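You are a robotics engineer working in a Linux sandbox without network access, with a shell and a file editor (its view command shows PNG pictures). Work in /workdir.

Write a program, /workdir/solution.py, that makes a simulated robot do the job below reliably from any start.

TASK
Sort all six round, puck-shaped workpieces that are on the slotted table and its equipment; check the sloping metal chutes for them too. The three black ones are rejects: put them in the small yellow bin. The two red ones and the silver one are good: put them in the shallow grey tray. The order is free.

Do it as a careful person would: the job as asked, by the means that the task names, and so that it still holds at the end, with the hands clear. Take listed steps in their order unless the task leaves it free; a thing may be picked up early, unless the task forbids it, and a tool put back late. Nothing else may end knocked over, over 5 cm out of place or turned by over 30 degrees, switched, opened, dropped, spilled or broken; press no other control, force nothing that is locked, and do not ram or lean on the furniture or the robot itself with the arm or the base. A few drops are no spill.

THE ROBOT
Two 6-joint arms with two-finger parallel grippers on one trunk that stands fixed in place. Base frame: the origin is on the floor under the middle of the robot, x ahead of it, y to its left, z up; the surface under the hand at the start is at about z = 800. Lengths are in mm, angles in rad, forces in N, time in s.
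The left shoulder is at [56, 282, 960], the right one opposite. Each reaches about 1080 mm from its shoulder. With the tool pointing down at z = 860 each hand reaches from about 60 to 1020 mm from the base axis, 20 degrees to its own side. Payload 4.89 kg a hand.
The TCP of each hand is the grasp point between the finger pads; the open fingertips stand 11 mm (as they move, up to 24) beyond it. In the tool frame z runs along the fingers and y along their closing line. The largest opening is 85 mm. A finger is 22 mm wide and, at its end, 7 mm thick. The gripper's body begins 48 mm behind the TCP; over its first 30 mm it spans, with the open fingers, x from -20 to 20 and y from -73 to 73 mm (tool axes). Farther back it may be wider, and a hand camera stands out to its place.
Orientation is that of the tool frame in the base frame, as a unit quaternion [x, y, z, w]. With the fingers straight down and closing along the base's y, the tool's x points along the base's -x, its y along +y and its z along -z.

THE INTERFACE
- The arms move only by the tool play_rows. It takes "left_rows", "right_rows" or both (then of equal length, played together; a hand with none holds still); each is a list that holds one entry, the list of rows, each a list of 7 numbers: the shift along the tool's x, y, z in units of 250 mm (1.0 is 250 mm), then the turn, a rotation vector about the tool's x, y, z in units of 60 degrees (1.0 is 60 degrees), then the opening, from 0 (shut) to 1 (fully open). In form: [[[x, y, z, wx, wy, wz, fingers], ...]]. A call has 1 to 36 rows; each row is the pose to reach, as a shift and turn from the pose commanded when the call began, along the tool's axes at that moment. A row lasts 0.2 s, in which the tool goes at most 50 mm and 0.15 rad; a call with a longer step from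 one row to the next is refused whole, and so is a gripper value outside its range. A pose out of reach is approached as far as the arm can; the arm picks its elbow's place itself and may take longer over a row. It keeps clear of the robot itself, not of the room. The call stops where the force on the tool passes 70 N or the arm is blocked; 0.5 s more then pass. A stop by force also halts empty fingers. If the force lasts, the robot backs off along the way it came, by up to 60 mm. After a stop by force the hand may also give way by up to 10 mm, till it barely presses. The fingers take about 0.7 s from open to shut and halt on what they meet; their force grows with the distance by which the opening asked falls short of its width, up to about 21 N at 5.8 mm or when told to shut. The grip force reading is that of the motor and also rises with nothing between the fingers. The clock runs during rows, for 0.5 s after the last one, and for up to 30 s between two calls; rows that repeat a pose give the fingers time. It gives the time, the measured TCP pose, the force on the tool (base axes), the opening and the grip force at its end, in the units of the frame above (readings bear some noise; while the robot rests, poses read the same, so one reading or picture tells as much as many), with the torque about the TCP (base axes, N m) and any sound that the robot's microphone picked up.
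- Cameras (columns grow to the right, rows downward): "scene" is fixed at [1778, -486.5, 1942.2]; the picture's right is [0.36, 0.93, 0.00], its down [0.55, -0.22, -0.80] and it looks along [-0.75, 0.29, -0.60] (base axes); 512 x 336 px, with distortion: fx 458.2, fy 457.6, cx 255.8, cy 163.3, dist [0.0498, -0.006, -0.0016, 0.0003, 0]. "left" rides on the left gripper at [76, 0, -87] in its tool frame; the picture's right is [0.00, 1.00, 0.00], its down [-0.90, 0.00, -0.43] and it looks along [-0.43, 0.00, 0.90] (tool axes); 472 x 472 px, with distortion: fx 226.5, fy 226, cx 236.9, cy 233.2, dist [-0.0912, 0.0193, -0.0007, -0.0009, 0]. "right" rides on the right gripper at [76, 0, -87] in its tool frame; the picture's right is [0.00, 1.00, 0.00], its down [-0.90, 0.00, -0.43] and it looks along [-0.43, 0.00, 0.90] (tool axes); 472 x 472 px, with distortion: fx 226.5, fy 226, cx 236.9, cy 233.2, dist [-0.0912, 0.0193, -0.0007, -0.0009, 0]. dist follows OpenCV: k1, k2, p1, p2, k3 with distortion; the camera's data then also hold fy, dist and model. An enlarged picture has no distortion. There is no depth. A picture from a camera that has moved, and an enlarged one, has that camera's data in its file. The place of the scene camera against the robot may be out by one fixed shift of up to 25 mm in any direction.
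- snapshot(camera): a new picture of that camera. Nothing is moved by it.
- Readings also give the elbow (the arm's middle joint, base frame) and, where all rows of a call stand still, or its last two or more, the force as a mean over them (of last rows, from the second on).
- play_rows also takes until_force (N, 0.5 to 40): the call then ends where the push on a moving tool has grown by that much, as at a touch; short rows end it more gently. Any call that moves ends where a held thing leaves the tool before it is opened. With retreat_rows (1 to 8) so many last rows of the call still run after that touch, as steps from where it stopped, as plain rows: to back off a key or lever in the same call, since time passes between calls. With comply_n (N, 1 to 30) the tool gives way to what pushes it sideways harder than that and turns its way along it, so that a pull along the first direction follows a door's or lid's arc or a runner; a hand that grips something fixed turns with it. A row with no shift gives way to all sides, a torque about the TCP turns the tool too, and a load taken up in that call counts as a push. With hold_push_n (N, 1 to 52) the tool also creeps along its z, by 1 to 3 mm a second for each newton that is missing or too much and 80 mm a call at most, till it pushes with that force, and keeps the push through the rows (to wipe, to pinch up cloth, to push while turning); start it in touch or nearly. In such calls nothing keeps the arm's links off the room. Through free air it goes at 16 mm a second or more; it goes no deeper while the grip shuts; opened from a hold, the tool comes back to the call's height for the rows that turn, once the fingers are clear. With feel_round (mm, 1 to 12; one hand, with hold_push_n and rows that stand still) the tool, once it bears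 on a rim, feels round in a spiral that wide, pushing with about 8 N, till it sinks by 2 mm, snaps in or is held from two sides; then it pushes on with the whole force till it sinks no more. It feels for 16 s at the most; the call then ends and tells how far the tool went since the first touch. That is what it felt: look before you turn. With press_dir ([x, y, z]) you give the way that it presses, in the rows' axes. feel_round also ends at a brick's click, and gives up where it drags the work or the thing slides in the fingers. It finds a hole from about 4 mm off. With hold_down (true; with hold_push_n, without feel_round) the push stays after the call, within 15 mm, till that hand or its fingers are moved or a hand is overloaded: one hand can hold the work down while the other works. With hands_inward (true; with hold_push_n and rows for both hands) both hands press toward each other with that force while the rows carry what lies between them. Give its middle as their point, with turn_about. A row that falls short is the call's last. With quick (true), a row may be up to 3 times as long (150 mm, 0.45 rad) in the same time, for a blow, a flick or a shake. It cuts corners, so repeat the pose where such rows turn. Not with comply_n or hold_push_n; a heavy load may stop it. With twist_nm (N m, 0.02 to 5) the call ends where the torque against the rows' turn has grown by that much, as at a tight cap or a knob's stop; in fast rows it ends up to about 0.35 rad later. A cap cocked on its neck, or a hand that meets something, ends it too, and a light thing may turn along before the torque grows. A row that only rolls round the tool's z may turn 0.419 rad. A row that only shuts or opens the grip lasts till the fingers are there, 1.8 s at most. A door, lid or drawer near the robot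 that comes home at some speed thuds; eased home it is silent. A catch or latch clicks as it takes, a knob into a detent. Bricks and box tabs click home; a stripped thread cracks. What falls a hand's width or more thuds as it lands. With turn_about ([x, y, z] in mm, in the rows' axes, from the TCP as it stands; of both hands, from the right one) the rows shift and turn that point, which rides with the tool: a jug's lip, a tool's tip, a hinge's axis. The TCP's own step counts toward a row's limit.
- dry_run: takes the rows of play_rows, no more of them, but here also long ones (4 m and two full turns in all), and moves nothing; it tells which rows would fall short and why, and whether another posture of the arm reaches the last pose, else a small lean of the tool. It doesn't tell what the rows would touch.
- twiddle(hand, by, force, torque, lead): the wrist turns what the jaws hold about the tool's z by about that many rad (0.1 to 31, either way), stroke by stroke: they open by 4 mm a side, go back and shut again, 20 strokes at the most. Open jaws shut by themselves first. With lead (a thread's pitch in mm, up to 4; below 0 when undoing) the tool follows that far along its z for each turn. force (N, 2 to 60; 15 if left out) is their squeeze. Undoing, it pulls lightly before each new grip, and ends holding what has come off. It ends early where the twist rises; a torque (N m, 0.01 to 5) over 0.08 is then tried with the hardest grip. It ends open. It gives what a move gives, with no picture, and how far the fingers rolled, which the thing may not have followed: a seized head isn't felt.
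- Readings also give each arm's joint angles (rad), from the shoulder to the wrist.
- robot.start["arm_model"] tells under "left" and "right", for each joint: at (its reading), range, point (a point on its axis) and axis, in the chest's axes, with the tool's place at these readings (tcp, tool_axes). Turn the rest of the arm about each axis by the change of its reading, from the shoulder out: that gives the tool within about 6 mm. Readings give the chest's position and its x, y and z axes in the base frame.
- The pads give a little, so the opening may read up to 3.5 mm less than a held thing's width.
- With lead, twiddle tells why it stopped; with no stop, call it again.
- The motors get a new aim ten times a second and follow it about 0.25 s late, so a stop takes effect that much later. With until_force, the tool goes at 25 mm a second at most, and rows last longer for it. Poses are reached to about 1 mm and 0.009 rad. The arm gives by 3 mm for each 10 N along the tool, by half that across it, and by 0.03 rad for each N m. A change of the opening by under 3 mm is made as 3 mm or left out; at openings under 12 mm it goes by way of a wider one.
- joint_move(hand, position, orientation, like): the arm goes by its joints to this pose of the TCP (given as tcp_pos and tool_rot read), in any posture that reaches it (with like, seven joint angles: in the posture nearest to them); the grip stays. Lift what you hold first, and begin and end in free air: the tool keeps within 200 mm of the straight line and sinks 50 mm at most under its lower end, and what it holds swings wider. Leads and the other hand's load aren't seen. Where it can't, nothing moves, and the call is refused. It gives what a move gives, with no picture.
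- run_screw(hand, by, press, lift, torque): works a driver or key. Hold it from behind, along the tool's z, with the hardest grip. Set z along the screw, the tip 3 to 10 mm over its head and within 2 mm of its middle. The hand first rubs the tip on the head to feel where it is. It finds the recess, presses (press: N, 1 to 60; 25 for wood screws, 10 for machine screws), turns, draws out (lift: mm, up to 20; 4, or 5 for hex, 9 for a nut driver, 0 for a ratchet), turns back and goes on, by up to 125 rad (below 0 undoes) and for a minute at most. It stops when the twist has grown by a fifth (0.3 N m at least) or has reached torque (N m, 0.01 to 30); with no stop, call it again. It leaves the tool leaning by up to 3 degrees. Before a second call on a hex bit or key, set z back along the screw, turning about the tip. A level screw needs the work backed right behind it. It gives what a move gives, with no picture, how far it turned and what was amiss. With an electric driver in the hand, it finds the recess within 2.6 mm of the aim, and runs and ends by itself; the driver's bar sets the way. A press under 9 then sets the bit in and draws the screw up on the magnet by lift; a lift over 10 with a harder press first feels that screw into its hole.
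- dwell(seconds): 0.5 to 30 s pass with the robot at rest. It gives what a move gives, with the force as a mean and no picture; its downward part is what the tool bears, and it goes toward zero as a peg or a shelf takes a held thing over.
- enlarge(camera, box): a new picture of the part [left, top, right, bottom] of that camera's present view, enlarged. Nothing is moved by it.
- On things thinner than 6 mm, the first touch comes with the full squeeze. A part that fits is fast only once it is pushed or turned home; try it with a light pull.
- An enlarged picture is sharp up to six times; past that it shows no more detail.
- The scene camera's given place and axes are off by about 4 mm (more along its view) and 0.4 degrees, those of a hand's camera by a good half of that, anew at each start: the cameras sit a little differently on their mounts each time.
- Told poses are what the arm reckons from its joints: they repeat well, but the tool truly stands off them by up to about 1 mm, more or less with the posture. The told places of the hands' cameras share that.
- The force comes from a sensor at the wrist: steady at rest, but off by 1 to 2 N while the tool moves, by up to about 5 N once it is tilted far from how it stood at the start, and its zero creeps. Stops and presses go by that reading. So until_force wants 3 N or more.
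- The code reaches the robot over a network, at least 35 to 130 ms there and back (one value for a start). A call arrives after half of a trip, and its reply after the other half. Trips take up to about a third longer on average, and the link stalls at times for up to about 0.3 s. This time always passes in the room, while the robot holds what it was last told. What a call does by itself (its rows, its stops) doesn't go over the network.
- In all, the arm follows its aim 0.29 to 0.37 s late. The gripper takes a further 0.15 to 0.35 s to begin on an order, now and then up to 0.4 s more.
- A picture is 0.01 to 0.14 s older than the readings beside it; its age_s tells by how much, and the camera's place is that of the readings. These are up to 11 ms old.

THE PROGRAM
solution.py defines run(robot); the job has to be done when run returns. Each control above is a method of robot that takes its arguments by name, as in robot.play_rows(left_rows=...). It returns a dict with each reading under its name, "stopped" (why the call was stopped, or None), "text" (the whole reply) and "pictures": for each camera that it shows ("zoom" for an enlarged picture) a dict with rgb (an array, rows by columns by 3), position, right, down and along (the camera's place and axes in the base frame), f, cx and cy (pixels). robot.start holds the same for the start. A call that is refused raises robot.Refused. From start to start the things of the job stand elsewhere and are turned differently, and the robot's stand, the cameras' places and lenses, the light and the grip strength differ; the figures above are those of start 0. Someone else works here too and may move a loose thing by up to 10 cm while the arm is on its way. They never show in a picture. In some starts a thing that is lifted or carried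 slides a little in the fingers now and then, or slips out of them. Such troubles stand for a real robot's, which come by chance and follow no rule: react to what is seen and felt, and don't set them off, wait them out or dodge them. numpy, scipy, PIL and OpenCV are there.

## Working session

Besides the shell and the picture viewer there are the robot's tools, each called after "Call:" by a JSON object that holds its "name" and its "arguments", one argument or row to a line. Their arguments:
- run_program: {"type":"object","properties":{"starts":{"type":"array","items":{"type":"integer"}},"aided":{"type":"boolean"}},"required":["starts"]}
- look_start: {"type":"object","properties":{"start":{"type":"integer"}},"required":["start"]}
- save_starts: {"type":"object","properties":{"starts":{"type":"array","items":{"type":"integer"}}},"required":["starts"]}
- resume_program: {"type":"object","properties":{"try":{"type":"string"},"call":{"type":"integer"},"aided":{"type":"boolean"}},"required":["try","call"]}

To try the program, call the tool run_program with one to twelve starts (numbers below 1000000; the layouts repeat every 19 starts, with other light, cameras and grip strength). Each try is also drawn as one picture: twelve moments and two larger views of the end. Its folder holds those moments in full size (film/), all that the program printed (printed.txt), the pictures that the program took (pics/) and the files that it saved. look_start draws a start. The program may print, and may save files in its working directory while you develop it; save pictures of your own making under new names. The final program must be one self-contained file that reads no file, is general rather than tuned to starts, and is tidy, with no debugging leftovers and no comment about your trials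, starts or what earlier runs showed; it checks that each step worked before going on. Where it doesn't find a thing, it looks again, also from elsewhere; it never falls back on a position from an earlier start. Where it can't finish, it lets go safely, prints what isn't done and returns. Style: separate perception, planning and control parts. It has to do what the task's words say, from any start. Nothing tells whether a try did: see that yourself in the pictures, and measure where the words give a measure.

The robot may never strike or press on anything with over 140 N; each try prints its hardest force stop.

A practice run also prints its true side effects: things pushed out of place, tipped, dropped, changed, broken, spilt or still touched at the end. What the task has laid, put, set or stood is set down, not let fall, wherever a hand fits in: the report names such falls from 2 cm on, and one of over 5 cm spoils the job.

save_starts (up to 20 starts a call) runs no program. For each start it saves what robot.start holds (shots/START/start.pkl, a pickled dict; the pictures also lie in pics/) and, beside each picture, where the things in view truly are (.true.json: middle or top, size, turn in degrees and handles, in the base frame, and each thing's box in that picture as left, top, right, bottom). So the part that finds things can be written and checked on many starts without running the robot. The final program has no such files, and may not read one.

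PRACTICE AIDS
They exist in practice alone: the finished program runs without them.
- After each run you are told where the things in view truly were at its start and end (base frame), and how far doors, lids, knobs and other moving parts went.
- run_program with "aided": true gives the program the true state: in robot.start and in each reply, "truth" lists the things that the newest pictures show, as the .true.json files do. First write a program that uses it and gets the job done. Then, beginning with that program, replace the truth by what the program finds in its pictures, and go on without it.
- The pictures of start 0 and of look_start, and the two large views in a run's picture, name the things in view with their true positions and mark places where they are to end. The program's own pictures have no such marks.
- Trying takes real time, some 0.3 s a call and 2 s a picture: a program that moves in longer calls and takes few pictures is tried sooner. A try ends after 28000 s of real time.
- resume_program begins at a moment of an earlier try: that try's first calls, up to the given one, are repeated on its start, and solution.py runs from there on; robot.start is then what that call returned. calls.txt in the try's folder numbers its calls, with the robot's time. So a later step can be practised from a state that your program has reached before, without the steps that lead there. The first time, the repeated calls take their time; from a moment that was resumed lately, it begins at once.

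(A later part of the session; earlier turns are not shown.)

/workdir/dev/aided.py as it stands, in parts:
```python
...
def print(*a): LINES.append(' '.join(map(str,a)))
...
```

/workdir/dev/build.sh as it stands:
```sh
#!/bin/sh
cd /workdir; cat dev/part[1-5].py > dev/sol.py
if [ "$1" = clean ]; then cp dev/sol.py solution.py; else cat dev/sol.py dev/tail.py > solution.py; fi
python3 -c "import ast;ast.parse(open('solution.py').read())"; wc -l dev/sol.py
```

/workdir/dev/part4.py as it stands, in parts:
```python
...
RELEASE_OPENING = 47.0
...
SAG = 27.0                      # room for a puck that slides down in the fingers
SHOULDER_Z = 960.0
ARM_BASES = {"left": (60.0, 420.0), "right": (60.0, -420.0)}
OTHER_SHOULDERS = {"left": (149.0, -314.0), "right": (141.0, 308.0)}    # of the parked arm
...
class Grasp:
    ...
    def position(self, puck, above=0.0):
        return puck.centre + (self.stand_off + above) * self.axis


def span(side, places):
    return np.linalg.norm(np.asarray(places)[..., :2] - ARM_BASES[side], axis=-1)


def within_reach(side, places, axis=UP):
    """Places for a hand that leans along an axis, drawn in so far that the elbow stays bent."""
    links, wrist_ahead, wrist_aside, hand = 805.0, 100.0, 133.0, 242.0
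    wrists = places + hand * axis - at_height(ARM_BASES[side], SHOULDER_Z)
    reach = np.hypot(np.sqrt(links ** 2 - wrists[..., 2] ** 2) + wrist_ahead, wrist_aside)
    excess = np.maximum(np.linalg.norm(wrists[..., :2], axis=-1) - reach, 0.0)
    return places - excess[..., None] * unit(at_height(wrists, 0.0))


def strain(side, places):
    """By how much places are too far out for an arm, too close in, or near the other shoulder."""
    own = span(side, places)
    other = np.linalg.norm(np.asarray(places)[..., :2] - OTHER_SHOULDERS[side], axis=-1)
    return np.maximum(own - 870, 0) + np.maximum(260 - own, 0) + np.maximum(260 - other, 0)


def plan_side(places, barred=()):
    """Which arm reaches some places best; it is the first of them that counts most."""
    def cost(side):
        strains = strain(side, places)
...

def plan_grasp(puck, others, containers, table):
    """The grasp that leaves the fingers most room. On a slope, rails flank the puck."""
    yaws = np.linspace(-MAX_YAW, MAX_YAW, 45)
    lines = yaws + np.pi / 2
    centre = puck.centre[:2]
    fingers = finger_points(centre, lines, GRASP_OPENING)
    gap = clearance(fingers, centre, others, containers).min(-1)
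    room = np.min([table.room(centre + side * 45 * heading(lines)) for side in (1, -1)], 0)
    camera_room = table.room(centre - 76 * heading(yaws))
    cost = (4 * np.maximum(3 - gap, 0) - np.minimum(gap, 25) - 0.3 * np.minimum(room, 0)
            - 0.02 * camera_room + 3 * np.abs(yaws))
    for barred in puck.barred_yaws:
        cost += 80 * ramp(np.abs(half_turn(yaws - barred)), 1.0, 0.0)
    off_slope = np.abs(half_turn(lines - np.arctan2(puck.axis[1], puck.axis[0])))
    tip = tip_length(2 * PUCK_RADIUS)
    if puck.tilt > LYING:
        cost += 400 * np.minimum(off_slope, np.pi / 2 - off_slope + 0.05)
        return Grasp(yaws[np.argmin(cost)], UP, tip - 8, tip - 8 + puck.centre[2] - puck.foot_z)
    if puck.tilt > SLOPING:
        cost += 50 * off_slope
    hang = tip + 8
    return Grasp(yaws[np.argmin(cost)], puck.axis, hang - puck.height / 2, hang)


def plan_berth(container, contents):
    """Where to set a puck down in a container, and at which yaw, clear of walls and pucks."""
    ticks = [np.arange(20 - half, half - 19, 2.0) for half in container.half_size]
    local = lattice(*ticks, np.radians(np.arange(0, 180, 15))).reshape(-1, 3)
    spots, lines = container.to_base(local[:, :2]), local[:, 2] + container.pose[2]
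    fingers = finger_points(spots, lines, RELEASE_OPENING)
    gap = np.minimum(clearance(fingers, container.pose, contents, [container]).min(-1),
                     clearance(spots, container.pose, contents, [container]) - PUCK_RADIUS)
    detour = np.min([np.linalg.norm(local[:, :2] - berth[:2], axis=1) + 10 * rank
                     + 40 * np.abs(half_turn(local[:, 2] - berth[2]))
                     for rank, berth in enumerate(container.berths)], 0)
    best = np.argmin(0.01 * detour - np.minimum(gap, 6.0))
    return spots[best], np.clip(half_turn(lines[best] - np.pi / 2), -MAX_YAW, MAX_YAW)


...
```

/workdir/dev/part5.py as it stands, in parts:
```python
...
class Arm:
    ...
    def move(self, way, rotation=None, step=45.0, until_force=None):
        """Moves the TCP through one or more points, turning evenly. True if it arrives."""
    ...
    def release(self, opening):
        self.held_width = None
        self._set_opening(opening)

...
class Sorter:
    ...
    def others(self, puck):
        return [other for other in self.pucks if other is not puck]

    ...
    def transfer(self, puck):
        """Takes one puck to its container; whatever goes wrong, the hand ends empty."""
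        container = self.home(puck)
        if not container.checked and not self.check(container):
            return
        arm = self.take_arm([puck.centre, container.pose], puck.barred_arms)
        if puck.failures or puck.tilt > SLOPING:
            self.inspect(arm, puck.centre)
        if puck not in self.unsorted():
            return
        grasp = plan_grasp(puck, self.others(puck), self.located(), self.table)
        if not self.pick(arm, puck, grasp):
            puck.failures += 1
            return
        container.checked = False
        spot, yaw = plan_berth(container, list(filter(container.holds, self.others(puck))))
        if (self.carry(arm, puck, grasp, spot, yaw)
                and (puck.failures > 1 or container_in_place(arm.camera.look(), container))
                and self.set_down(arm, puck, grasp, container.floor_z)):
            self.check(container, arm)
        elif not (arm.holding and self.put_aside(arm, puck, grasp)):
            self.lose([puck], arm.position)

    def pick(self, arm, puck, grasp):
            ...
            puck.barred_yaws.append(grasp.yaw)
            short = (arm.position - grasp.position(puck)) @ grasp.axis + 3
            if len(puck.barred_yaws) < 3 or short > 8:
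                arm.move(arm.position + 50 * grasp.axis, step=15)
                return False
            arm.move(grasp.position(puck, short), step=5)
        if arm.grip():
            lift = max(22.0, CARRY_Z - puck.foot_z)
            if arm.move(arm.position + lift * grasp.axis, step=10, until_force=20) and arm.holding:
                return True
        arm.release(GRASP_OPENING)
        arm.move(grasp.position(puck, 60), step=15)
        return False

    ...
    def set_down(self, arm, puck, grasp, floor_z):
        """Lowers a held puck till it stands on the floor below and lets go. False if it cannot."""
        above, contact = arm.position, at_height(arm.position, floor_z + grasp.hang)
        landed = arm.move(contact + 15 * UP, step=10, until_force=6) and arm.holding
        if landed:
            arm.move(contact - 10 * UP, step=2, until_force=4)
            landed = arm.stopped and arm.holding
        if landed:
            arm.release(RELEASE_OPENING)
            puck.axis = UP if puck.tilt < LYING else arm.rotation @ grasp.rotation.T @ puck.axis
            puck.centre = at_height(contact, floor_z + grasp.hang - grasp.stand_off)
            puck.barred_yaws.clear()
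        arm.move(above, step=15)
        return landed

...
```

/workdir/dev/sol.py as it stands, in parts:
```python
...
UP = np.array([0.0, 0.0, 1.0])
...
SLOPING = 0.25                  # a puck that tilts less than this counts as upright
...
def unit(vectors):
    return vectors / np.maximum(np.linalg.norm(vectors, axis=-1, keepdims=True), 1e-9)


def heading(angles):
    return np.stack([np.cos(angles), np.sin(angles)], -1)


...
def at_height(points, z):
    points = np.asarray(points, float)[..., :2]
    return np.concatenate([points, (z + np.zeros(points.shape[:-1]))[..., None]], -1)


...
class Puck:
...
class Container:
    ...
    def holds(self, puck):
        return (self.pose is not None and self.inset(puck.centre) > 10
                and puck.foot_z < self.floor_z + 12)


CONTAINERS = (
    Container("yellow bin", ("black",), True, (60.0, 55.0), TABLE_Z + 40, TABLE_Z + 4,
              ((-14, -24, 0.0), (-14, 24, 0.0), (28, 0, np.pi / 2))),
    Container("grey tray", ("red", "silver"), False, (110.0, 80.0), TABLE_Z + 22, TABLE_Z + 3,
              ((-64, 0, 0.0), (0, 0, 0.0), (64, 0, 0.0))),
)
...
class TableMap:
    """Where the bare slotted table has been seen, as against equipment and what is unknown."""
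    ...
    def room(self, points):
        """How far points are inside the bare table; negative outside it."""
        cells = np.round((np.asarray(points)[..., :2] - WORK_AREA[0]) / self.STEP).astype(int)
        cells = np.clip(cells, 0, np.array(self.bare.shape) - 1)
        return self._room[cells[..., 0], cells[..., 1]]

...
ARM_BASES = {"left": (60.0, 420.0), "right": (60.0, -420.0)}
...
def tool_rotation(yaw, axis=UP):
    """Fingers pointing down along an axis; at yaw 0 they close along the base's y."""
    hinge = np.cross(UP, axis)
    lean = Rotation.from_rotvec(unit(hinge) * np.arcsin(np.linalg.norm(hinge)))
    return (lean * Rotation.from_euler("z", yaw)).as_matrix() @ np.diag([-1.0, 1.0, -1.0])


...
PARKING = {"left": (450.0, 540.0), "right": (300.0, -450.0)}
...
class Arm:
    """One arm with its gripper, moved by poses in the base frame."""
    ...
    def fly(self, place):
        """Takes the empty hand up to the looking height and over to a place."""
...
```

Call:
{"name": "run_program", "arguments": {
  "starts": [22,36,26,59,48,52]
}}

```text
start 22: the program ran to its end; ended at 342 s after 168 calls; force stops 0; side effects: none; picture: runs/015_start22/film.png
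truly, at the start (base frame, mm): black workpiece middle [356.0, 270.0, 811.0], turned -119.0 degrees; yellow reject tray middle [488.0, -5.0, 820.0], turned -141.0 degrees; black workpiece middle [872.0, -130.0, 843.0], turned -90.0 degrees; black workpiece middle [872.0, -173.0, 852.0], turned -90.0 degrees; red workpiece middle [298.0, 146.0, 812.0], turned 89.0 degrees; grey stock tray top [390.0, 501.0, 803.0], turned -90.0 degrees; red workpiece middle [477.0, 172.0, 812.0], turned 101.0 degrees; silver workpiece middle [365.0, -25.0, 812.0], turned -22.0 degrees; near arm forearm middle [608.0, -287.0, 950.0], turned to 48.0 degrees (shut -30.0, open 60.0); steel pallet three middle [600.0, 210.0, 810.0], turned -90.0 degrees; near arm upper link middle [665.0, -297.0, 957.0], turned to 0.0 degrees (shut -12.0, open 40.0); near arm wrist middle [538.0, -287.0, 866.0], turned to 2.0 degrees (shut -60.0, open 70.0); steel pallet two middle [600.0, 458.0, 810.0], turned -90.0 degrees; near arm right jaw middle [500.0, -269.0, 818.0], slid to -0.0 (shut -4.0, open 17.0); near arm turret middle [676.0, -283.0, 871.0], turned to 0.0 degrees (shut -110.0, open 12.0); near arm left jaw middle [500.0, -305.0, 818.0], slid to -0.0 (shut -4.0, open 17.0)
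truly, at the end (base frame, mm): black workpiece middle [462.0, 4.0, 815.0], turned -171.0 degrees; yellow reject tray middle [488.0, -5.0, 820.0], turned -141.0 degrees; black workpiece middle [492.0, -33.0, 815.0], turned -54.0 degrees; black workpiece middle [509.0, 11.0, 815.0], turned -103.0 degrees; red workpiece middle [389.0, 433.0, 816.0], turned 89.0 degrees; grey stock tray top [390.0, 501.0, 803.0], turned -90.0 degrees; red workpiece middle [388.0, 562.0, 816.0], turned 100.0 degrees; silver workpiece middle [389.0, 497.0, 816.0], turned -30.0 degrees; grey stock tray middle [390.0, 501.0, 811.0], turned -90.0 degrees; steel pallet two middle [600.0, 458.0, 810.0], turned -90.0 degrees; near arm wrist middle [538.0, -287.0, 866.0], turned to 2.0 degrees (shut -60.0, open 70.0); near arm left jaw middle [500.0, -305.0, 818.0], slid to -0.0 (shut -4.0, open 17.0); near arm forearm middle [608.0, -287.0, 950.0], turned to 48.0 degrees (shut -30.0, open 60.0); near arm right jaw middle [500.0, -269.0, 818.0], slid to -0.0 (shut -4.0, open 17.0); red air valve middle [465.0, -318.0, 751.0], turned to 0.0 degrees (shut 0.0, open 90.0); near arm upper link middle [665.0, -297.0, 957.0], turned to 0.0 degrees (shut -12.0, open 40.0)
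truly, parts that move: near arm forearm turns from -30 (shut) to 60 (open) degrees: 48 at the start, 48 to 48 on the way, 48 at the end; near arm upper link turns from -12 (shut) to 40 (open) degrees: 0 at the start, 0 to 0 on the way, 0 at the end; near arm wrist turns from -60 (shut) to 70 (open) degrees: 2 at the start, 2 to 2 on the way, 2 at the end; near arm right jaw slides from -4 (shut) to 17 (open) mm: -0 at the start, -0 to -0 on the way, -0 at the end; near arm turret turns from -110 (shut) to 12 (open) degrees: 0 at the start, 0 to 0 on the way, 0 at the end; near arm left jaw slides from -4 (shut) to 17 (open) mm: -0 at the start, -0 to -0 on the way, -0 at the end; red air valve turns from 0 (shut) to 90 (open) degrees: 0 at the start, 0 to 0 on the way, 0 at the end; far arm upper link turns from -12 (shut) to 40 (open) degrees: 0 at the start, 0 to 0 on the way, 0 at the end
All six workpieces are sorted.
calls 168 pics 48 cpu 48 surveys 3 inspects 8 picks 8 lost 0 aside 0 short 3 slips 0

start 36: the program ran to its end; ended at 308 s after 147 calls; force stops 0; side effects: none; picture: runs/015_start36/film.png
truly, at the start (base frame, mm): black workpiece middle [479.0, 120.0, 811.0], turned -92.0 degrees; yellow reject tray middle [314.0, -20.0, 820.0], turned -145.0 degrees; black workpiece middle [872.0, -131.0, 843.0], turned -90.0 degrees; black workpiece middle [872.0, -173.0, 852.0], turned -90.0 degrees; red workpiece middle [389.0, 131.0, 812.0], turned 92.0 degrees; grey stock tray top [390.0, 290.0, 803.0], turned -90.0 degrees; red workpiece middle [512.0, 2.0, 812.0], turned -18.0 degrees; silver workpiece middle [495.0, -104.0, 812.0], turned -11.0 degrees; near arm forearm middle [608.0, -287.0, 950.0], turned to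 48.0 degrees (shut -30.0, open 60.0); near arm upper link middle [665.0, -297.0, 957.0], turned to 0.0 degrees (shut -12.0, open 40.0); near arm wrist middle [538.0, -287.0, 866.0], turned to 2.0 degrees (shut -60.0, open 70.0); near arm turret middle [676.0, -284.0, 871.0], turned to 0.0 degrees (shut -110.0, open 12.0); near arm right jaw middle [500.0, -269.0, 818.0], slid to -0.0 (shut -4.0, open 17.0); near arm left jaw middle [500.0, -305.0, 818.0], slid to -0.0 (shut -4.0, open 17.0); steel pallet three middle [600.0, 210.0, 810.0], turned -90.0 degrees; steel pallet two middle [600.0, 458.0, 810.0], turned -90.0 degrees
truly, at the end (base frame, mm): black workpiece middle [288.0, -9.0, 815.0], turned 165.0 degrees; yellow reject tray middle [314.0, -20.0, 820.0], turned -145.0 degrees; black workpiece middle [317.0, -48.0, 815.0], turned -57.0 degrees; black workpiece middle [340.0, -6.0, 815.0], turned -55.0 degrees; red workpiece middle [393.0, 221.0, 816.0], turned 16.0 degrees; grey stock tray top [390.0, 290.0, 803.0], turned -90.0 degrees; red workpiece middle [393.0, 349.0, 816.0], turned -18.0 degrees; silver workpiece middle [396.0, 287.0, 816.0], turned -10.0 degrees; steel pallet two middle [600.0, 458.0, 810.0], turned -90.0 degrees; near arm wrist middle [538.0, -287.0, 866.0], turned to 2.0 degrees (shut -60.0, open 70.0); near arm left jaw middle [500.0, -305.0, 818.0], slid to -0.0 (shut -4.0, open 17.0); near arm forearm middle [608.0, -287.0, 950.0], turned to 48.0 degrees (shut -30.0, open 60.0); near arm right jaw middle [500.0, -269.0, 818.0], slid to -0.0 (shut -4.0, open 17.0); grey stock tray middle [390.0, 290.0, 811.0], turned -90.0 degrees; red air valve middle [465.0, -319.0, 751.0], turned to 0.0 degrees (shut 0.0, open 90.0);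 near arm upper link middle [665.0, -297.0, 957.0], turned to 0.0 degrees (shut -12.0, open 40.0)
truly, parts that move: near arm forearm turns from -30 (shut) to 60 (open) degrees: 48 at the start, 48 to 48 on the way, 48 at the end; near arm upper link turns from -12 (shut) to 40 (open) degrees: 0 at the start, 0 to 0 on the way, 0 at the end; near arm wrist turns from -60 (shut) to 70 (open) degrees: 2 at the start, 2 to 2 on the way, 2 at the end; near arm turret turns from -110 (shut) to 12 (open) degrees: 0 at the start, 0 to 0 on the way, 0 at the end; near arm right jaw slides from -4 (shut) to 17 (open) mm: -0 at the start, -0 to -0 on the way, -0 at the end; near arm left jaw slides from -4 (shut) to 17 (open) mm: -0 at the start, -0 to -0 on the way, -0 at the end; red air valve turns from 0 (shut) to 90 (open) degrees: 0 at the start, 0 to 0 on the way, 0 at the end; far arm upper link turns from -12 (shut) to 40 (open) degrees: 0 at the start, 0 to 0 on the way, 0 at the end
All six workpieces are sorted.
calls 147 pics 44 cpu 45 surveys 3 inspects 6 picks 6 lost 0 aside 0 short 0 slips 0

start 26: the program ran to its end; ended at 310 s after 162 calls; force stops 0; side effects: none; picture: runs/015_start26/film.png
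truly, at the start (base frame, mm): black workpiece middle [499.0, 278.0, 811.0], turned 47.0 degrees; yellow reject tray middle [479.0, -64.0, 820.0], turned 98.0 degrees; black workpiece middle [872.0, -181.0, 843.0], turned -90.0 degrees; black workpiece middle [872.0, -223.0, 852.0], turned -90.0 degrees; red workpiece middle [328.0, 103.0, 812.0], turned -120.0 degrees; grey stock tray top [356.0, 300.0, 803.0], turned -90.0 degrees; red workpiece middle [481.0, 166.0, 812.0], turned 84.0 degrees; silver workpiece middle [433.0, 100.0, 812.0], turned -93.0 degrees; near arm forearm middle [608.0, -337.0, 950.0], turned to 48.0 degrees (shut -30.0, open 60.0); near arm upper link middle [665.0, -347.0, 957.0], turned to 0.0 degrees (shut -12.0, open 40.0); near arm wrist middle [538.0, -337.0, 866.0], turned to 2.0 degrees (shut -60.0, open 70.0); near arm turret middle [676.0, -334.0, 871.0], turned to 0.0 degrees (shut -110.0, open 12.0); near arm right jaw middle [500.0, -319.0, 818.0], slid to -0.0 (shut -4.0, open 17.0); near arm left jaw middle [500.0, -355.0, 818.0], slid to -0.0 (shut -4.0, open 17.0); steel pallet two middle [600.0, 408.0, 810.0], turned -90.0 degrees; grey stock tray middle [356.0, 300.0, 811.0], turned -90.0 degrees
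truly, at the end (base frame, mm): black workpiece middle [500.0, -48.0, 815.0], turned 55.0 degrees; yellow reject tray middle [479.0, -64.0, 820.0], turned 98.0 degrees; black workpiece middle [453.0, -57.0, 815.0], turned 6.0 degrees; black workpiece middle [484.0, -93.0, 815.0], turned -171.0 degrees; red workpiece middle [358.0, 236.0, 816.0], turned -120.0 degrees; grey stock tray top [356.0, 300.0, 803.0], turned -90.0 degrees; red workpiece middle [357.0, 301.0, 816.0], turned 84.0 degrees; silver workpiece middle [356.0, 365.0, 816.0], turned -96.0 degrees; near arm wrist middle [538.0, -337.0, 866.0], turned to 2.0 degrees (shut -60.0, open 70.0); steel pallet two middle [600.0, 408.0, 810.0], turned -90.0 degrees; near arm left jaw middle [500.0, -355.0, 818.0], slid to -0.0 (shut -4.0, open 17.0); near arm forearm middle [608.0, -337.0, 950.0], turned to 48.0 degrees (shut -30.0, open 60.0); near arm right jaw middle [500.0, -319.0, 818.0], slid to -0.0 (shut -4.0, open 17.0); grey stock tray middle [356.0, 300.0, 811.0], turned -90.0 degrees; red air valve middle [465.0, -369.0, 751.0], turned to 0.0 degrees (shut 0.0, open 90.0); near arm upper link middle [665.0, -347.0, 957.0], turned to 0.0 degrees (shut -12.0, open 40.0)
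truly, parts that move: near arm forearm turns from -30 (shut) to 60 (open) degrees: 48 at the start, 48 to 48 on the way, 48 at the end; near arm upper link turns from -12 (shut) to 40 (open) degrees: 0 at the start, 0 to 0 on the way, 0 at the end; near arm wrist turns from -60 (shut) to 70 (open) degrees: 2 at the start, 2 to 2 on the way, 2 at the end; near arm turret turns from -110 (shut) to 12 (open) degrees: 0 at the start, 0 to 0 on the way, 0 at the end; near arm right jaw slides from -4 (shut) to 17 (open) mm: -0 at the start, -0 to -0 on the way, -0 at the end; near arm left jaw slides from -4 (shut) to 17 (open) mm: -0 at the start, -0 to -0 on the way, -0 at the end; red air valve turns from 0 (shut) to 90 (open) degrees: 0 at the start, 0 to 0 on the way, 0 at the end; far arm upper link turns from -12 (shut) to 40 (open) degrees: 0 at the start, 0 to 0 on the way, 0 at the end
All six workpieces are sorted.
calls 162 pics 51 cpu 39 surveys 4 inspects 8 picks 7 lost 1 aside 0 short 0 slips 0

start 59: the program ran to its end; ended at 515 s after 249 calls; force stops 0; side effects: none; picture: runs/015_start59/film.png
truly, at the start (base frame, mm): black workpiece middle [362.0, 75.0, 811.0], turned -177.0 degrees; yellow reject tray middle [376.0, -137.0, 820.0], turned 23.0 degrees; black workpiece middle [822.0, -181.0, 843.0], turned -90.0 degrees; black workpiece middle [822.0, -223.0, 852.0], turned -90.0 degrees; red workpiece middle [258.0, 134.0, 812.0], turned 72.0 degrees; grey stock tray top [282.0, 300.0, 803.0], turned -90.0 degrees; red workpiece middle [362.0, 143.0, 812.0], turned -115.0 degrees; silver workpiece middle [257.0, 51.0, 812.0], turned 59.0 degrees; near arm upper link middle [615.0, -347.0, 957.0], turned to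 0.0 degrees (shut -12.0, open 40.0); near arm forearm middle [558.0, -337.0, 950.0], turned to 48.0 degrees (shut -30.0, open 60.0); near arm turret middle [626.0, -334.0, 871.0], turned to 0.0 degrees (shut -110.0, open 12.0); steel pallet three middle [550.0, 160.0, 810.0], turned -90.0 degrees; near arm wrist middle [488.0, -337.0, 866.0], turned to 2.0 degrees (shut -60.0, open 70.0); steel pallet two middle [550.0, 408.0, 810.0], turned -90.0 degrees; near arm right jaw middle [450.0, -319.0, 818.0], slid to -0.0 (shut -4.0, open 17.0); near arm left jaw middle [450.0, -355.0, 818.0], slid to -0.0 (shut -4.0, open 17.0)
truly, at the end (base frame, mm): black workpiece middle [372.0, -164.0, 815.0], turned 180.0 degrees; yellow reject tray middle [376.0, -137.0, 820.0], turned 23.0 degrees; black workpiece middle [353.0, -120.0, 815.0], turned -69.0 degrees; black workpiece middle [401.0, -125.0, 815.0], turned -72.0 degrees; red workpiece middle [282.0, 301.0, 816.0], turned 132.0 degrees; grey stock tray top [282.0, 300.0, 803.0], turned -90.0 degrees; red workpiece middle [680.0, 190.0, 812.0], turned -52.0 degrees; silver workpiece middle [282.0, 237.0, 816.0], turned 59.0 degrees; near arm forearm middle [558.0, -337.0, 950.0], turned to 48.0 degrees (shut -30.0, open 60.0); near arm wrist middle [488.0, -337.0, 866.0], turned to 2.0 degrees (shut -60.0, open 70.0); near arm left jaw middle [450.0, -355.0, 818.0], slid to -0.0 (shut -4.0, open 17.0); steel pallet two middle [550.0, 408.0, 810.0], turned -90.0 degrees; near arm right jaw middle [450.0, -319.0, 818.0], slid to -0.0 (shut -4.0, open 17.0); near arm upper link middle [615.0, -347.0, 957.0], turned to 0.0 degrees (shut -12.0, open 40.0); red air valve middle [415.0, -369.0, 751.0], turned to 0.0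 degrees (shut 0.0, open 90.0); near arm turret middle [626.0, -334.0, 871.0], turned to 0.0 degrees (shut -110.0, open 12.0)
truly, parts that move: near arm upper link turns from -12 (shut) to 40 (open) degrees: 0 at the start, 0 to 0 on the way, 0 at the end; near arm forearm turns from -30 (shut) to 60 (open) degrees: 48 at the start, 48 to 48 on the way, 48 at the end; near arm turret turns from -110 (shut) to 12 (open) degrees: 0 at the start, 0 to 0 on the way, 0 at the end; near arm wrist turns from -60 (shut) to 70 (open) degrees: 2 at the start, 2 to 2 on the way, 2 at the end; near arm right jaw slides from -4 (shut) to 17 (open) mm: -0 at the start, -0 to -0 on the way, -0 at the end; near arm left jaw slides from -4 (shut) to 17 (open) mm: -0 at the start, -0 to -0 on the way, -0 at the end; red air valve turns from 0 (shut) to 90 (open) degrees: 0 at the start, 0 to 0 on the way, 0 at the end; far arm upper link turns from -12 (shut) to 40 (open) degrees: 0 at the start, 0 to 0 on the way, 0 at the end
Not done: a red workpiece is not in the grey tray.
calls 249 pics 57 cpu 47 surveys 3 inspects 9 picks 10 lost 0 aside 5 short 5 slips 0

start 48: the program ran to its end; ended at 332 s after 162 calls; force stops 0; side effects: none; picture: runs/015_start48/film.png
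truly, at the start (base frame, mm): black workpiece middle [425.0, 198.0, 811.0], turned -24.0 degrees; yellow reject tray middle [310.0, -7.0, 820.0], turned 135.0 degrees; black workpiece middle [822.0, -181.0, 843.0], turned -90.0 degrees; black workpiece middle [822.0, -223.0, 852.0], turned -90.0 degrees; red workpiece middle [327.0, 223.0, 812.0], turned -141.0 degrees; grey stock tray top [340.0, 407.0, 803.0], turned -90.0 degrees; red workpiece middle [437.0, 8.0, 812.0], turned 180.0 degrees; silver workpiece middle [251.0, 221.0, 812.0], turned 74.0 degrees; near arm forearm middle [558.0, -337.0, 950.0], turned to 48.0 degrees (shut -30.0, open 60.0); near arm upper link middle [615.0, -347.0, 957.0], turned to 0.0 degrees (shut -12.0, open 40.0); near arm turret middle [626.0, -334.0, 871.0], turned to 0.0 degrees (shut -110.0, open 12.0); steel pallet two middle [550.0, 408.0, 810.0], turned -90.0 degrees; near arm wrist middle [488.0, -337.0, 866.0], turned to 2.0 degrees (shut -60.0, open 70.0); near arm right jaw middle [450.0, -319.0, 818.0], slid to -0.0 (shut -4.0, open 17.0); near arm left jaw middle [450.0, -355.0, 818.0], slid to -0.0 (shut -4.0, open 17.0); grey stock tray middle [340.0, 407.0, 811.0], turned -90.0 degrees
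truly, at the end (base frame, mm): black workpiece middle [316.0, 20.0, 815.0], turned 21.0 degrees; yellow reject tray middle [310.0, -7.0, 820.0], turned 135.0 degrees; black workpiece middle [281.0, -13.0, 815.0], turned 38.0 degrees; black workpiece middle [328.0, -28.0, 815.0], turned -135.0 degrees; red workpiece middle [342.0, 404.0, 816.0], turned -141.0 degrees; grey stock tray top [340.0, 407.0, 803.0], turned -90.0 degrees; red workpiece middle [339.0, 340.0, 816.0], turned 180.0 degrees; silver workpiece middle [342.0, 469.0, 816.0], turned 74.0 degrees; near arm forearm middle [558.0, -337.0, 950.0], turned to 48.0 degrees (shut -30.0, open 60.0); near arm wrist middle [488.0, -337.0, 866.0], turned to 2.0 degrees (shut -60.0, open 70.0); near arm left jaw middle [450.0, -355.0, 818.0], slid to -0.0 (shut -4.0, open 17.0); steel pallet two middle [550.0, 408.0, 810.0], turned -90.0 degrees; grey stock tray middle [340.0, 407.0, 811.0], turned -90.0 degrees; near arm right jaw middle [450.0, -319.0, 818.0], slid to -0.0 (shut -4.0, open 17.0); near arm upper link middle [615.0, -347.0, 957.0], turned to 0.0 degrees (shut -12.0, open 40.0); red air valve middle [415.0, -369.0, 751.0], turned to 0.0 degrees (shut 0.0, open 90.0)
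truly, parts that move: near arm forearm turns from -30 (shut) to 60 (open) degrees: 48 at the start, 48 to 48 on the way, 48 at the end; near arm upper link turns from -12 (shut) to 40 (open) degrees: 0 at the start, 0 to 0 on the way, 0 at the end; near arm turret turns from -110 (shut) to 12 (open) degrees: 0 at the start, 0 to 0 on the way, 0 at the end; near arm wrist turns from -60 (shut) to 70 (open) degrees: 2 at the start, 2 to 2 on the way, 2 at the end; near arm right jaw slides from -4 (shut) to 17 (open) mm: -0 at the start, -0 to -0 on the way, -0 at the end; near arm left jaw slides from -4 (shut) to 17 (open) mm: -0 at the start, -0 to -0 on the way, -0 at the end; red air valve turns from 0 (shut) to 90 (open) degrees: 0 at the start, 0 to 0 on the way, 0 at the end; far arm upper link turns from -12 (shut) to 40 (open) degrees: 0 at the start, 0 to 0 on the way, 0 at the end
All six workpieces are sorted.
calls 162 pics 50 cpu 51 surveys 4 inspects 7 picks 7 lost 1 aside 0 short 0 slips 1

start 52: the simulator could not run this start; take another
```

```bash
cd /workdir; grep -v 'is_puck\|puck_leads' runs/015_start59/lines.txt | grep -B3 -A1 'SHORT\|>> carry' | grep -v '^--' | cut -c1-150 | sed -n 1,200p | grep -A3 -B5 SHORT | head -50; echo ======; grep -v 'is_puck\|puck_leads' runs/015_start22/lines.txt | grep -B6 -A4 SHORT | cut -c1-150 | head -50
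```

```text
>> carry  left <red [361.9, 144.6, 812.9] t0 s0.78> <yaw -64> [281.4, 364.7] 0.00
      #106 t214.9 l n11 [281.8, 364.0, 882.0] w39.8 F[0.3, -0.1, -0.4] 
>> set_down  left <red [361.9, 144.6, 812.9] t0 s0.78> <yaw -64> 803.00
      #108 t217.0 l n4 [281.9, 363.7, 847.6] w39.8 F[0.5, -0.7, -0.2] 
      #109 t218.3 l n13 [281.8, 363.7, 844.5] w39.8 F[0.0, -0.4, -0.2] 
      SHORT of [281.8, 364.0, 822.2]
      #110 t220.0 l n5 [281.9, 364.8, 882.5] w39.8 F[0.4, -0.1, -0.7] 
   set_down  = False
>> put_aside  left <red [361.9, 144.6, 812.9] t0 s0.78> <yaw -64>
--
>> carry  left <red [683.4, 191.2, 813.2] t0 s0.78> <yaw 0> [281.7, 364.9] -0.00
      #154 t315.1 l n27 [282.1, 365.6, 879.4] w39.8 F[0.7, -0.6, -0.7] 
>> set_down  left <red [683.4, 191.2, 813.2] t0 s0.78> <yaw 0> 803.00
      #156 t317.2 l n4 [282.2, 365.1, 847.7] w39.8 F[-0.2, 0.2, -0.6] 
      #157 t318.2 l n13 [282.2, 365.2, 846.5] w39.8 F[-0.3, 0.2, -0.4] 
      SHORT of [282.1, 365.6, 822.2]
      #158 t319.9 l n5 [281.5, 365.7, 879.9] w39.8 F[0.2, 0.4, -1.1] 
   set_down  = False
>> put_aside  left <red [683.4, 191.2, 813.2] t0 s0.78> <yaw 0>
--
>> carry  left <red [679.3, 190.6, 812.7] t0 s0.78> <yaw 0> [281.8, 365.0] -0.00
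      #180 t370.7 l n27 [282.1, 365.0, 879.7] w39.8 F[0.4, -0.3, -0.5] 
>> set_down  left <red [679.3, 190.6, 812.7] t0 s0.78> <yaw 0> 803.00
      #181 t372.6 l n4 [281.8, 365.6, 847.8] w39.8 F[0.3, 0.1, 0.1] 
      #182 t373.7 l n13 [281.8, 365.6, 847.8] w39.8 F[0.4, 0.4, 0.2] 
      SHORT of [282.1, 365.0, 822.2]
      #183 t375.4 l n5 [281.5, 364.7, 879.1] w39.8 F[0.1, 0.1, -0.9] 
   set_down  = False
>> put_aside  left <red [679.3, 190.6, 812.7] t0 s0.78> <yaw 0>
--
>> carry  left <red [679.6, 190.8, 813.1] t0 s0.78> <yaw 0> [281.5, 364.6] -0.00
      #205 t424.1 l n27 [281.6, 364.3, 879.8] w39.8 F[0.6, -0.4, -0.5] 
>> set_down  left <red [679.6, 190.8, 813.1] t0 s0.78> <yaw 0> 803.00
      #206 t426.0 l n4 [281.4, 364.1, 847.2] w39.8 F[0.2, -0.2, -0.3] 
      #207 t427.1 l n13 [281.3, 364.1, 847.2] w39.8 F[0.5, -0.2, -0.3] 
      SHORT of [281.6, 364.3, 822.2]
      #208 t428.8 l n5 [281.6, 364.5, 878.8] w39.8 F[0.2, 0.1, -0.8] 
   set_down  = False
>> put_aside  left <red [679.6, 190.8, 813.1] t0 s0.78> <yaw 0>
--
>> carry  left <red [680.7, 190.0, 813.4] t0 s0.78> <yaw 0> [281.7, 364.9] 0.00
      #230 t477.6 l n27 [281.6, 364.8, 880.5] w39.8 F[0.2, 0.3, -0.8] 
>> set_down  left <red [680.7, 190.0, 813.4] t0 s0.78> <yaw 0> 803.00
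      #231 t479.6 l n4 [282.0, 365.0, 847.6] w39.8 F[0.0, -0.1, -0.4] 
      #232 t480.9 l n13 [281.9, 365.1, 846.7] w39.8 F[0.3, 0.3, -0.3] 
      SHORT of [281.6, 364.8, 822.2]
      #233 t482.5 l n5 [281.0, 364.0, 879.7] w39.8 F[0.4, 0.2, -1.3] 
   set_down  = False
>> put_aside  left <red [680.7, 190.0, 813.4] t0 s0.78> <yaw 0>
======
>> pick  right <black [870.6, -172.9, 852.8] t33 s0.42> <yaw -4>
      #122 t248.1 r n3 [823.3, -121.8, 1100.2] w85.2 F[-0.6, -0.1, 0.2] 
      #123 t250.2 r n7 [825.3, -120.5, 977.6] w54.5 F[-0.5, 0.5, 0.0] 
      #124 t254.1 r n8 [855.5, -144.8, 910.0] w54.5 F[-0.3, 0.4, -0.1] 
   sight_puck v38 <black [870.6, -172.9, 852.8] t33 s0.42> = [872.7, -173.0, 852.8]
      #126 t256.0 r n12 [865.3, -144.8, 901.6] w54.5 F[-0.3, 0.4, -0.1] 
      SHORT of [873.3, -163.2, 868.2]
      #127 t257.0 r n6 [864.8, -142.9, 906.1] w54.5 F[-0.5, 0.4, -0.4] 
      SHORT of [866.8, -117.8, 943.7]
   pick  = False
>> transfer  <black [872.7, -173.0, 852.8] t33 s0.42>
>> inspect  right [872.7, -173.0, 852.8]
      #128 t259.2 r n7 [865.1, -142.8, 936.8] w54.5 F[-0.6, -0.3, -0.2] 
--
      #134 t270.5 r n10 [839.8, -116.3, 981.4] w54.5 F[-0.6, 0.2, 0.2] 
      #135 t274.5 r n9 [869.8, -140.2, 910.6] w54.5 F[-0.6, 0.3, 0.3] 
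   sight_puck v41 <black [871.1, -173.2, 851.3] t29 s0.42> = [872.0, -172.3, 851.3]
      #137 t277.5 r n10 [871.5, -162.0, 869.5] w54.8 F[-0.4, 3.3, 4.5] 
      #138 t279.7 r n1 [870.6, -160.7, 872.0] w39.6 F[-4.3, 6.5, 9.3] 
      #139 t281.4 r n3 [870.8, -153.2, 886.3] w39.6 F[-0.8, 0.3, -0.6] 
      SHORT of [870.1, -150.0, 891.2]
      #140 t282.9 r n1 [870.8, -153.2, 886.3] w54.5 F[-1.2, 0.4, -0.3] 
      #141 t284.7 r n5 [870.4, -133.9, 919.4] w54.5 F[-0.8, 0.6, -0.2] 
   pick  = False
>> transfer  <black [872.0, -172.3, 851.3] t29 s0.42>
```

```bash
cd /workdir && cp dev/sol.py solution.py && cat >> solution.py <<'E'


def run(robot):
    arms={s:Arm(robot,s) for s in ARM_BASES}
    arms['right'].fly(PARKING['right']); arm=arms['left']; arm.fly((330,300))
    reasons={}
    def ok(p,R):
        rows=[]
        for q in (np.r_[p[:2],1000.0],np.r_[p[:2],p[2]+50],p):
            rv=(Rotation.from_matrix(arm.rotation).inv()*Rotation.from_matrix(R)).as_rotvec()
            rows.append(np.r_[(q-arm.position)@arm.rotation/250,rv/(np.pi/3),0.6].tolist())
        t=robot.dry_run(left_rows=[rows])['text']
        if 'every row is in reach' in t: return True
        k=t[t.find('(row'):][:60].split(';')[0]; reasons[k]=reasons.get(k,0)+1
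        return False
    for az in (-55,-30,0):
        for yaw,lean in ((0,0),(-45,0),(45,0),(-85,0),(85,0),(0,8),(0,15)):
            lo,hi=140.,290.
            for _ in range(5):
                m=(lo+hi)/2; h=heading(np.radians(az))
                ax=np.r_[h*np.sin(np.radians(lean)),np.cos(np.radians(lean))]
                if ok(np.r_[np.array(ARM_BASES['left'])+m*h,826.0],tool_rotation(np.radians(yaw),ax)): hi=m
                else: lo=m
            print(az,yaw,lean,round(hi),end=' | ')
        print()
    print(reasons)
E
```

```text
(no output)
```

Call:
{"name": "run_program", "arguments": {
  "starts": [59],
  "aided": true
}}

```text
start 59: the program ran to its end; ended at 11 s after 107 calls; force stops 0; side effects: none; picture: runs/016_start59/film.png
truly, at the start (base frame, mm): black workpiece middle [362.0, 75.0, 811.0], turned -177.0 degrees; yellow reject tray middle [376.0, -137.0, 820.0], turned 23.0 degrees; black workpiece middle [822.0, -181.0, 843.0], turned -90.0 degrees; black workpiece middle [822.0, -223.0, 852.0], turned -90.0 degrees; red workpiece middle [258.0, 134.0, 812.0], turned 72.0 degrees; grey stock tray top [282.0, 300.0, 803.0], turned -90.0 degrees; red workpiece middle [362.0, 143.0, 812.0], turned -115.0 degrees; silver workpiece middle [257.0, 51.0, 812.0], turned 59.0 degrees; near arm upper link middle [615.0, -347.0, 957.0], turned to 0.0 degrees (shut -12.0, open 40.0); near arm forearm middle [558.0, -337.0, 950.0], turned to 48.0 degrees (shut -30.0, open 60.0); near arm turret middle [626.0, -334.0, 871.0], turned to 0.0 degrees (shut -110.0, open 12.0); steel pallet three middle [550.0, 160.0, 810.0], turned -90.0 degrees; near arm wrist middle [488.0, -337.0, 866.0], turned to 2.0 degrees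 (shut -60.0, open 70.0); steel pallet two middle [550.0, 408.0, 810.0], turned -90.0 degrees; near arm right jaw middle [450.0, -319.0, 818.0], slid to -0.0 (shut -4.0, open 17.0); near arm left jaw middle [450.0, -355.0, 818.0], slid to -0.0 (shut -4.0, open 17.0)
truly, at the end (base frame, mm): black workpiece middle [362.0, 75.0, 811.0], turned -177.0 degrees; yellow reject tray middle [376.0, -137.0, 820.0], turned 23.0 degrees; black workpiece middle [822.0, -181.0, 843.0], turned -90.0 degrees; black workpiece middle [822.0, -223.0, 852.0], turned -90.0 degrees; red workpiece middle [258.0, 134.0, 812.0], turned 72.0 degrees; grey stock tray top [282.0, 300.0, 803.0], turned -90.0 degrees; red workpiece middle [362.0, 143.0, 812.0], turned -115.0 degrees; silver workpiece middle [257.0, 51.0, 812.0], turned 59.0 degrees; grey stock tray middle [282.0, 300.0, 811.0], turned -90.0 degrees; near arm forearm middle [558.0, -337.0, 950.0], turned to 48.0 degrees (shut -30.0, open 60.0); near arm wrist middle [488.0, -337.0, 866.0], turned to 2.0 degrees (shut -60.0, open 70.0); near arm left jaw middle [450.0, -355.0, 818.0], slid to -0.0 (shut -4.0, open 17.0); near arm right jaw middle [450.0, -319.0, 818.0], slid to -0.0 (shut -4.0, open 17.0); near arm upper link middle [615.0, -347.0, 957.0], turned to 0.0 degrees (shut -12.0, open 40.0); red air valve middle [415.0, -369.0, 751.0], turned to 0.0 degrees (shut 0.0, open 90.0); steel pallet two middle [550.0, 408.0, 810.0], turned -90.0 degrees
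truly, parts that move: near arm upper link turns from -12 (shut) to 40 (open) degrees: 0 at the start, 0 to 0 on the way, 0 at the end; near arm forearm turns from -30 (shut) to 60 (open) degrees: 48 at the start, 48 to 48 on the way, 48 at the end; near arm turret turns from -110 (shut) to 12 (open) degrees: 0 at the start, 0 to 0 on the way, 0 at the end; near arm wrist turns from -60 (shut) to 70 (open) degrees: 2 at the start, 2 to 2 on the way, 2 at the end; near arm right jaw slides from -4 (shut) to 17 (open) mm: -0 at the start, -0 to -0 on the way, -0 at the end; near arm left jaw slides from -4 (shut) to 17 (open) mm: -0 at the start, -0 to -0 on the way, -0 at the end; red air valve turns from 0 (shut) to 90 (open) degrees: 0 at the start, 0 to 0 on the way, 0 at the end
-55 0 0 248 | -55 -45 0 248 | -55 45 0 248 | -55 -85 0 248 | -55 85 0 248 | -55 0 8 206 | -55 0 15 187 | 
-30 0 0 248 | -30 -45 0 248 | -30 45 0 248 | -30 -85 0 248 | -30 85 0 248 | -30 0 8 210 | -30 0 15 192 | 
0 0 0 248 | 0 -45 0 248 | 0 45 0 248 | 0 -85 0 248 | 0 85 0 248 | 0 0 8 206 | 0 0 15 168 | 
{"(row 2: the arm would meet the robot's body": 11, "(row 3: the arm would meet the robot's body": 49}
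```

```bash
cd /workdir && python3 - <<'E'
def rep(p,a,b):
    s=open(p).read(); assert s.count(a)==1,(p,a); open(p,'w').write(s.replace(a,b))
s=open('dev/part4.py').read()
old=s[s.index('def within_reach('):s.index('def strain(')]
rep('dev/part4.py',old,'''def within_reach(side, places, axis=UP):
    """Places for a hand along an axis, shifted so that the arm is neither stretched nor folded."""
    links, wrist_ahead, wrist_aside = 805.0, 100.0, 133.0
    wrists = places + HAND_LENGTH * axis - at_height(ARM_BASES[side], SHOULDER_Z)
    reach = np.hypot(np.sqrt(links ** 2 - wrists[..., 2] ** 2) + wrist_ahead, wrist_aside)
    spans = np.linalg.norm(wrists[..., :2], axis=-1)
    excess = spans - np.clip(spans, MIN_SPAN, reach)
    return places - excess[..., None] * unit(at_height(wrists, 0.0))


def eased_axis(side, centre, axis):
    """The way from which to come to a puck, leant a little if that brings the wrist into reach."""
    stand_off = 55.0
    place = centre + stand_off * axis
    shift = np.clip(within_reach(side, place, axis) - place, -60.0, 60.0)
    return unit(axis + shift / (stand_off + HAND_LENGTH))


''')
rep('dev/part4.py','''SHOULDER_Z = 960.0
''','''HAND_LENGTH = 242.0             # from the wrist to the TCP
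MIN_SPAN = 260.0                # nearer to its base than this, a low wrist meets the robot's body
SHOULDER_Z = 960.0
''')
rep('dev/part4.py','''    return np.maximum(own - 870, 0) + np.maximum(260 - own, 0) + np.maximum(260 - other, 0)''',
'''    return np.abs(own - np.clip(own, MIN_SPAN, 870.0)) + np.maximum(260.0 - other, 0.0)''')
rep('dev/part4.py','def plan_grasp(puck, others','def plan_grasp(side, puck, others')
rep('dev/part4.py','''table.room(centre + side * 45 * heading(lines)) for side in (1, -1)]''','''table.room(centre + reach * heading(lines)) for reach in (45, -45)]''')
rep('dev/part4.py','''        return Grasp(yaws[np.argmin(cost)], UP, tip - 8, tip - 8 + puck.centre[2] - puck.foot_z)
    if puck.tilt > SLOPING:
        cost += 50 * off_slope
    hang = tip + 8
    return Grasp(yaws[np.argmin(cost)], puck.axis, hang - puck.height / 2, hang)
''','''        axis, stand_off, depth = UP, tip - 8, puck.centre[2] - puck.foot_z
    else:
        cost += 50 * off_slope * (puck.tilt > SLOPING)
        axis, stand_off, depth = puck.axis, tip + 8 - puck.height / 2, puck.height / 2
    axis = eased_axis(side, puck.centre, axis)
    return Grasp(yaws[np.argmin(cost)], axis, stand_off, stand_off + depth)
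''')
rep('dev/part4.py','def plan_berth(container,','def plan_berth(side, container,')
rep('dev/part4.py','''    best = np.argmin(0.01 * detour - np.minimum(gap, 6.0))
''','''    cramp = np.maximum(MIN_SPAN - span(side, spots), 0.0)
    best = np.argmin(0.01 * detour + 0.5 * cramp - np.minimum(gap, 6.0))
''')
rep('dev/part5.py','plan_grasp(puck,','plan_grasp(arm.side, puck,')
rep('dev/part5.py','''        spot, yaw = plan_berth(container, list(filter(container.holds, self.others(puck))))
''','''        contents = [other for other in self.others(puck) if container.holds(other)]
        spot, yaw = plan_berth(arm.side, container, contents)
''')
rep('dev/part5.py','''            if arm.move(arm.position + lift * grasp.axis, step=10, until_force=20) and arm.holding:
                return True
''','''            arm.move(arm.position + lift * grasp.axis, step=10, until_force=20)
            if arm.holding and not arm.stopped:
                return True
''')
rep('dev/part5.py','''            landed = arm.stopped and arm.holding
        if landed:
            arm.release(RELEASE_OPENING)
''','''            landed = arm.stopped and arm.holding
        if arm.holding and not arm.stopped:
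            puck.barred_arms.append(arm.side)
        if landed:
            arm.release(RELEASE_OPENING)
''')
E
sh dev/build.sh; awk 'length>100{print FILENAME":"FNR": "length}' dev/part*.py; python3 - <<'E'
import sys; sys.path.insert(0,'dev')
from sol import *
np.set_printoptions(precision=3,suppress=True)
def ext(side,p,a):
    W=p+242*a-at_height(ARM_BASES[side],960); d=np.linalg.norm(W[:2]); rho=np.sqrt(d*d-133**2)
    az=np.arctan2(W[1],W[0])+(np.arcsin(133/d) if side=='left' else -np.arcsin(133/d))
    ae,az_=unit(np.array([a[:2]@heading(az),a[2]]))
    return np.hypot(rho-100*az_,W[2]+100*ae)
for a in ([0,.5,.866],[.03,.54,.84],[.06,.58,.81]):
  pk=Puck('black',np.array([873.,-173,852]),unit(np.array(a)))
  g=plan_grasp('right',pk,[],[],TableMap()); a=g.axis
  hi,lo=(within_reach('right',g.position(pk,d),a) for d in (130,50))
  print(a,hi.round(),lo.round(),g.position(pk,50).round(),[round(ext('right',p,a)) for p in (hi,lo,g.position(pk,35),g.position(pk,22),g.position(pk),g.position(pk,60))],g.hang)
for c in ([226,230],[226,325],[222,420]):
  pk=Puck('red',np.array(c+[812.5]),UP); g=plan_grasp('left',pk,[],[],TableMap()); print(c,g.axis,span('left',g.position(pk)+242*g.axis),plan_side([pk.centre,(340,300)]))
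t=replace(CONTAINERS[1],pose=np.array([282,300,-np.pi/2])); con=[]
for i in range(3):
    s,y=plan_berth('left',t,con); con.append(Puck('red',at_height(s,815),UP)); print(s,y,span('left',s))
t=replace(CONTAINERS[1],pose=np.array([282,400,np.pi/2])); con=[]
for i in range(3):
    s,y=plan_berth('left',t,con); con.append(Puck('red',at_height(s,815),UP)); print(s,y,span('left',s))
E
```

```text
1196 dev/sol.py
[-0.01   0.496  0.868] [ 836. -119.  981.] [ 868. -141.  911.] [ 872. -139.  911.] [812, 810, 809, 804, 796, 819] 29.2
[-0.016  0.524  0.851] [ 835. -116.  978.] [ 866. -140.  910.] [ 872. -137.  910.] [812, 810, 810, 805, 797, 821] 29.2
[-0.022  0.554  0.832] [ 833. -112.  975.] [ 865. -139.  909.] [ 872. -135.  909.] [813, 810, 812, 807, 799, 822] 29.2
[226, 230] [ 0.017 -0.02   1.   ] 259.00496677549455 left
[226, 325] [ 0.196 -0.112  0.974] 249.59383404641954 left
[222, 420] [0.198 0.    0.98 ] 213.22772277227722 left
[290. 298.] 0.0 260.35360569809666
[282. 236.] 0.0 288.3400769924292
[314. 364.] 0.0 260.0999807766237
[308. 336.] 0.0 261.83964558485025
[320. 400.] 0.0 260.76809620810593
[318. 464.] 0.0 261.72504656604804
```

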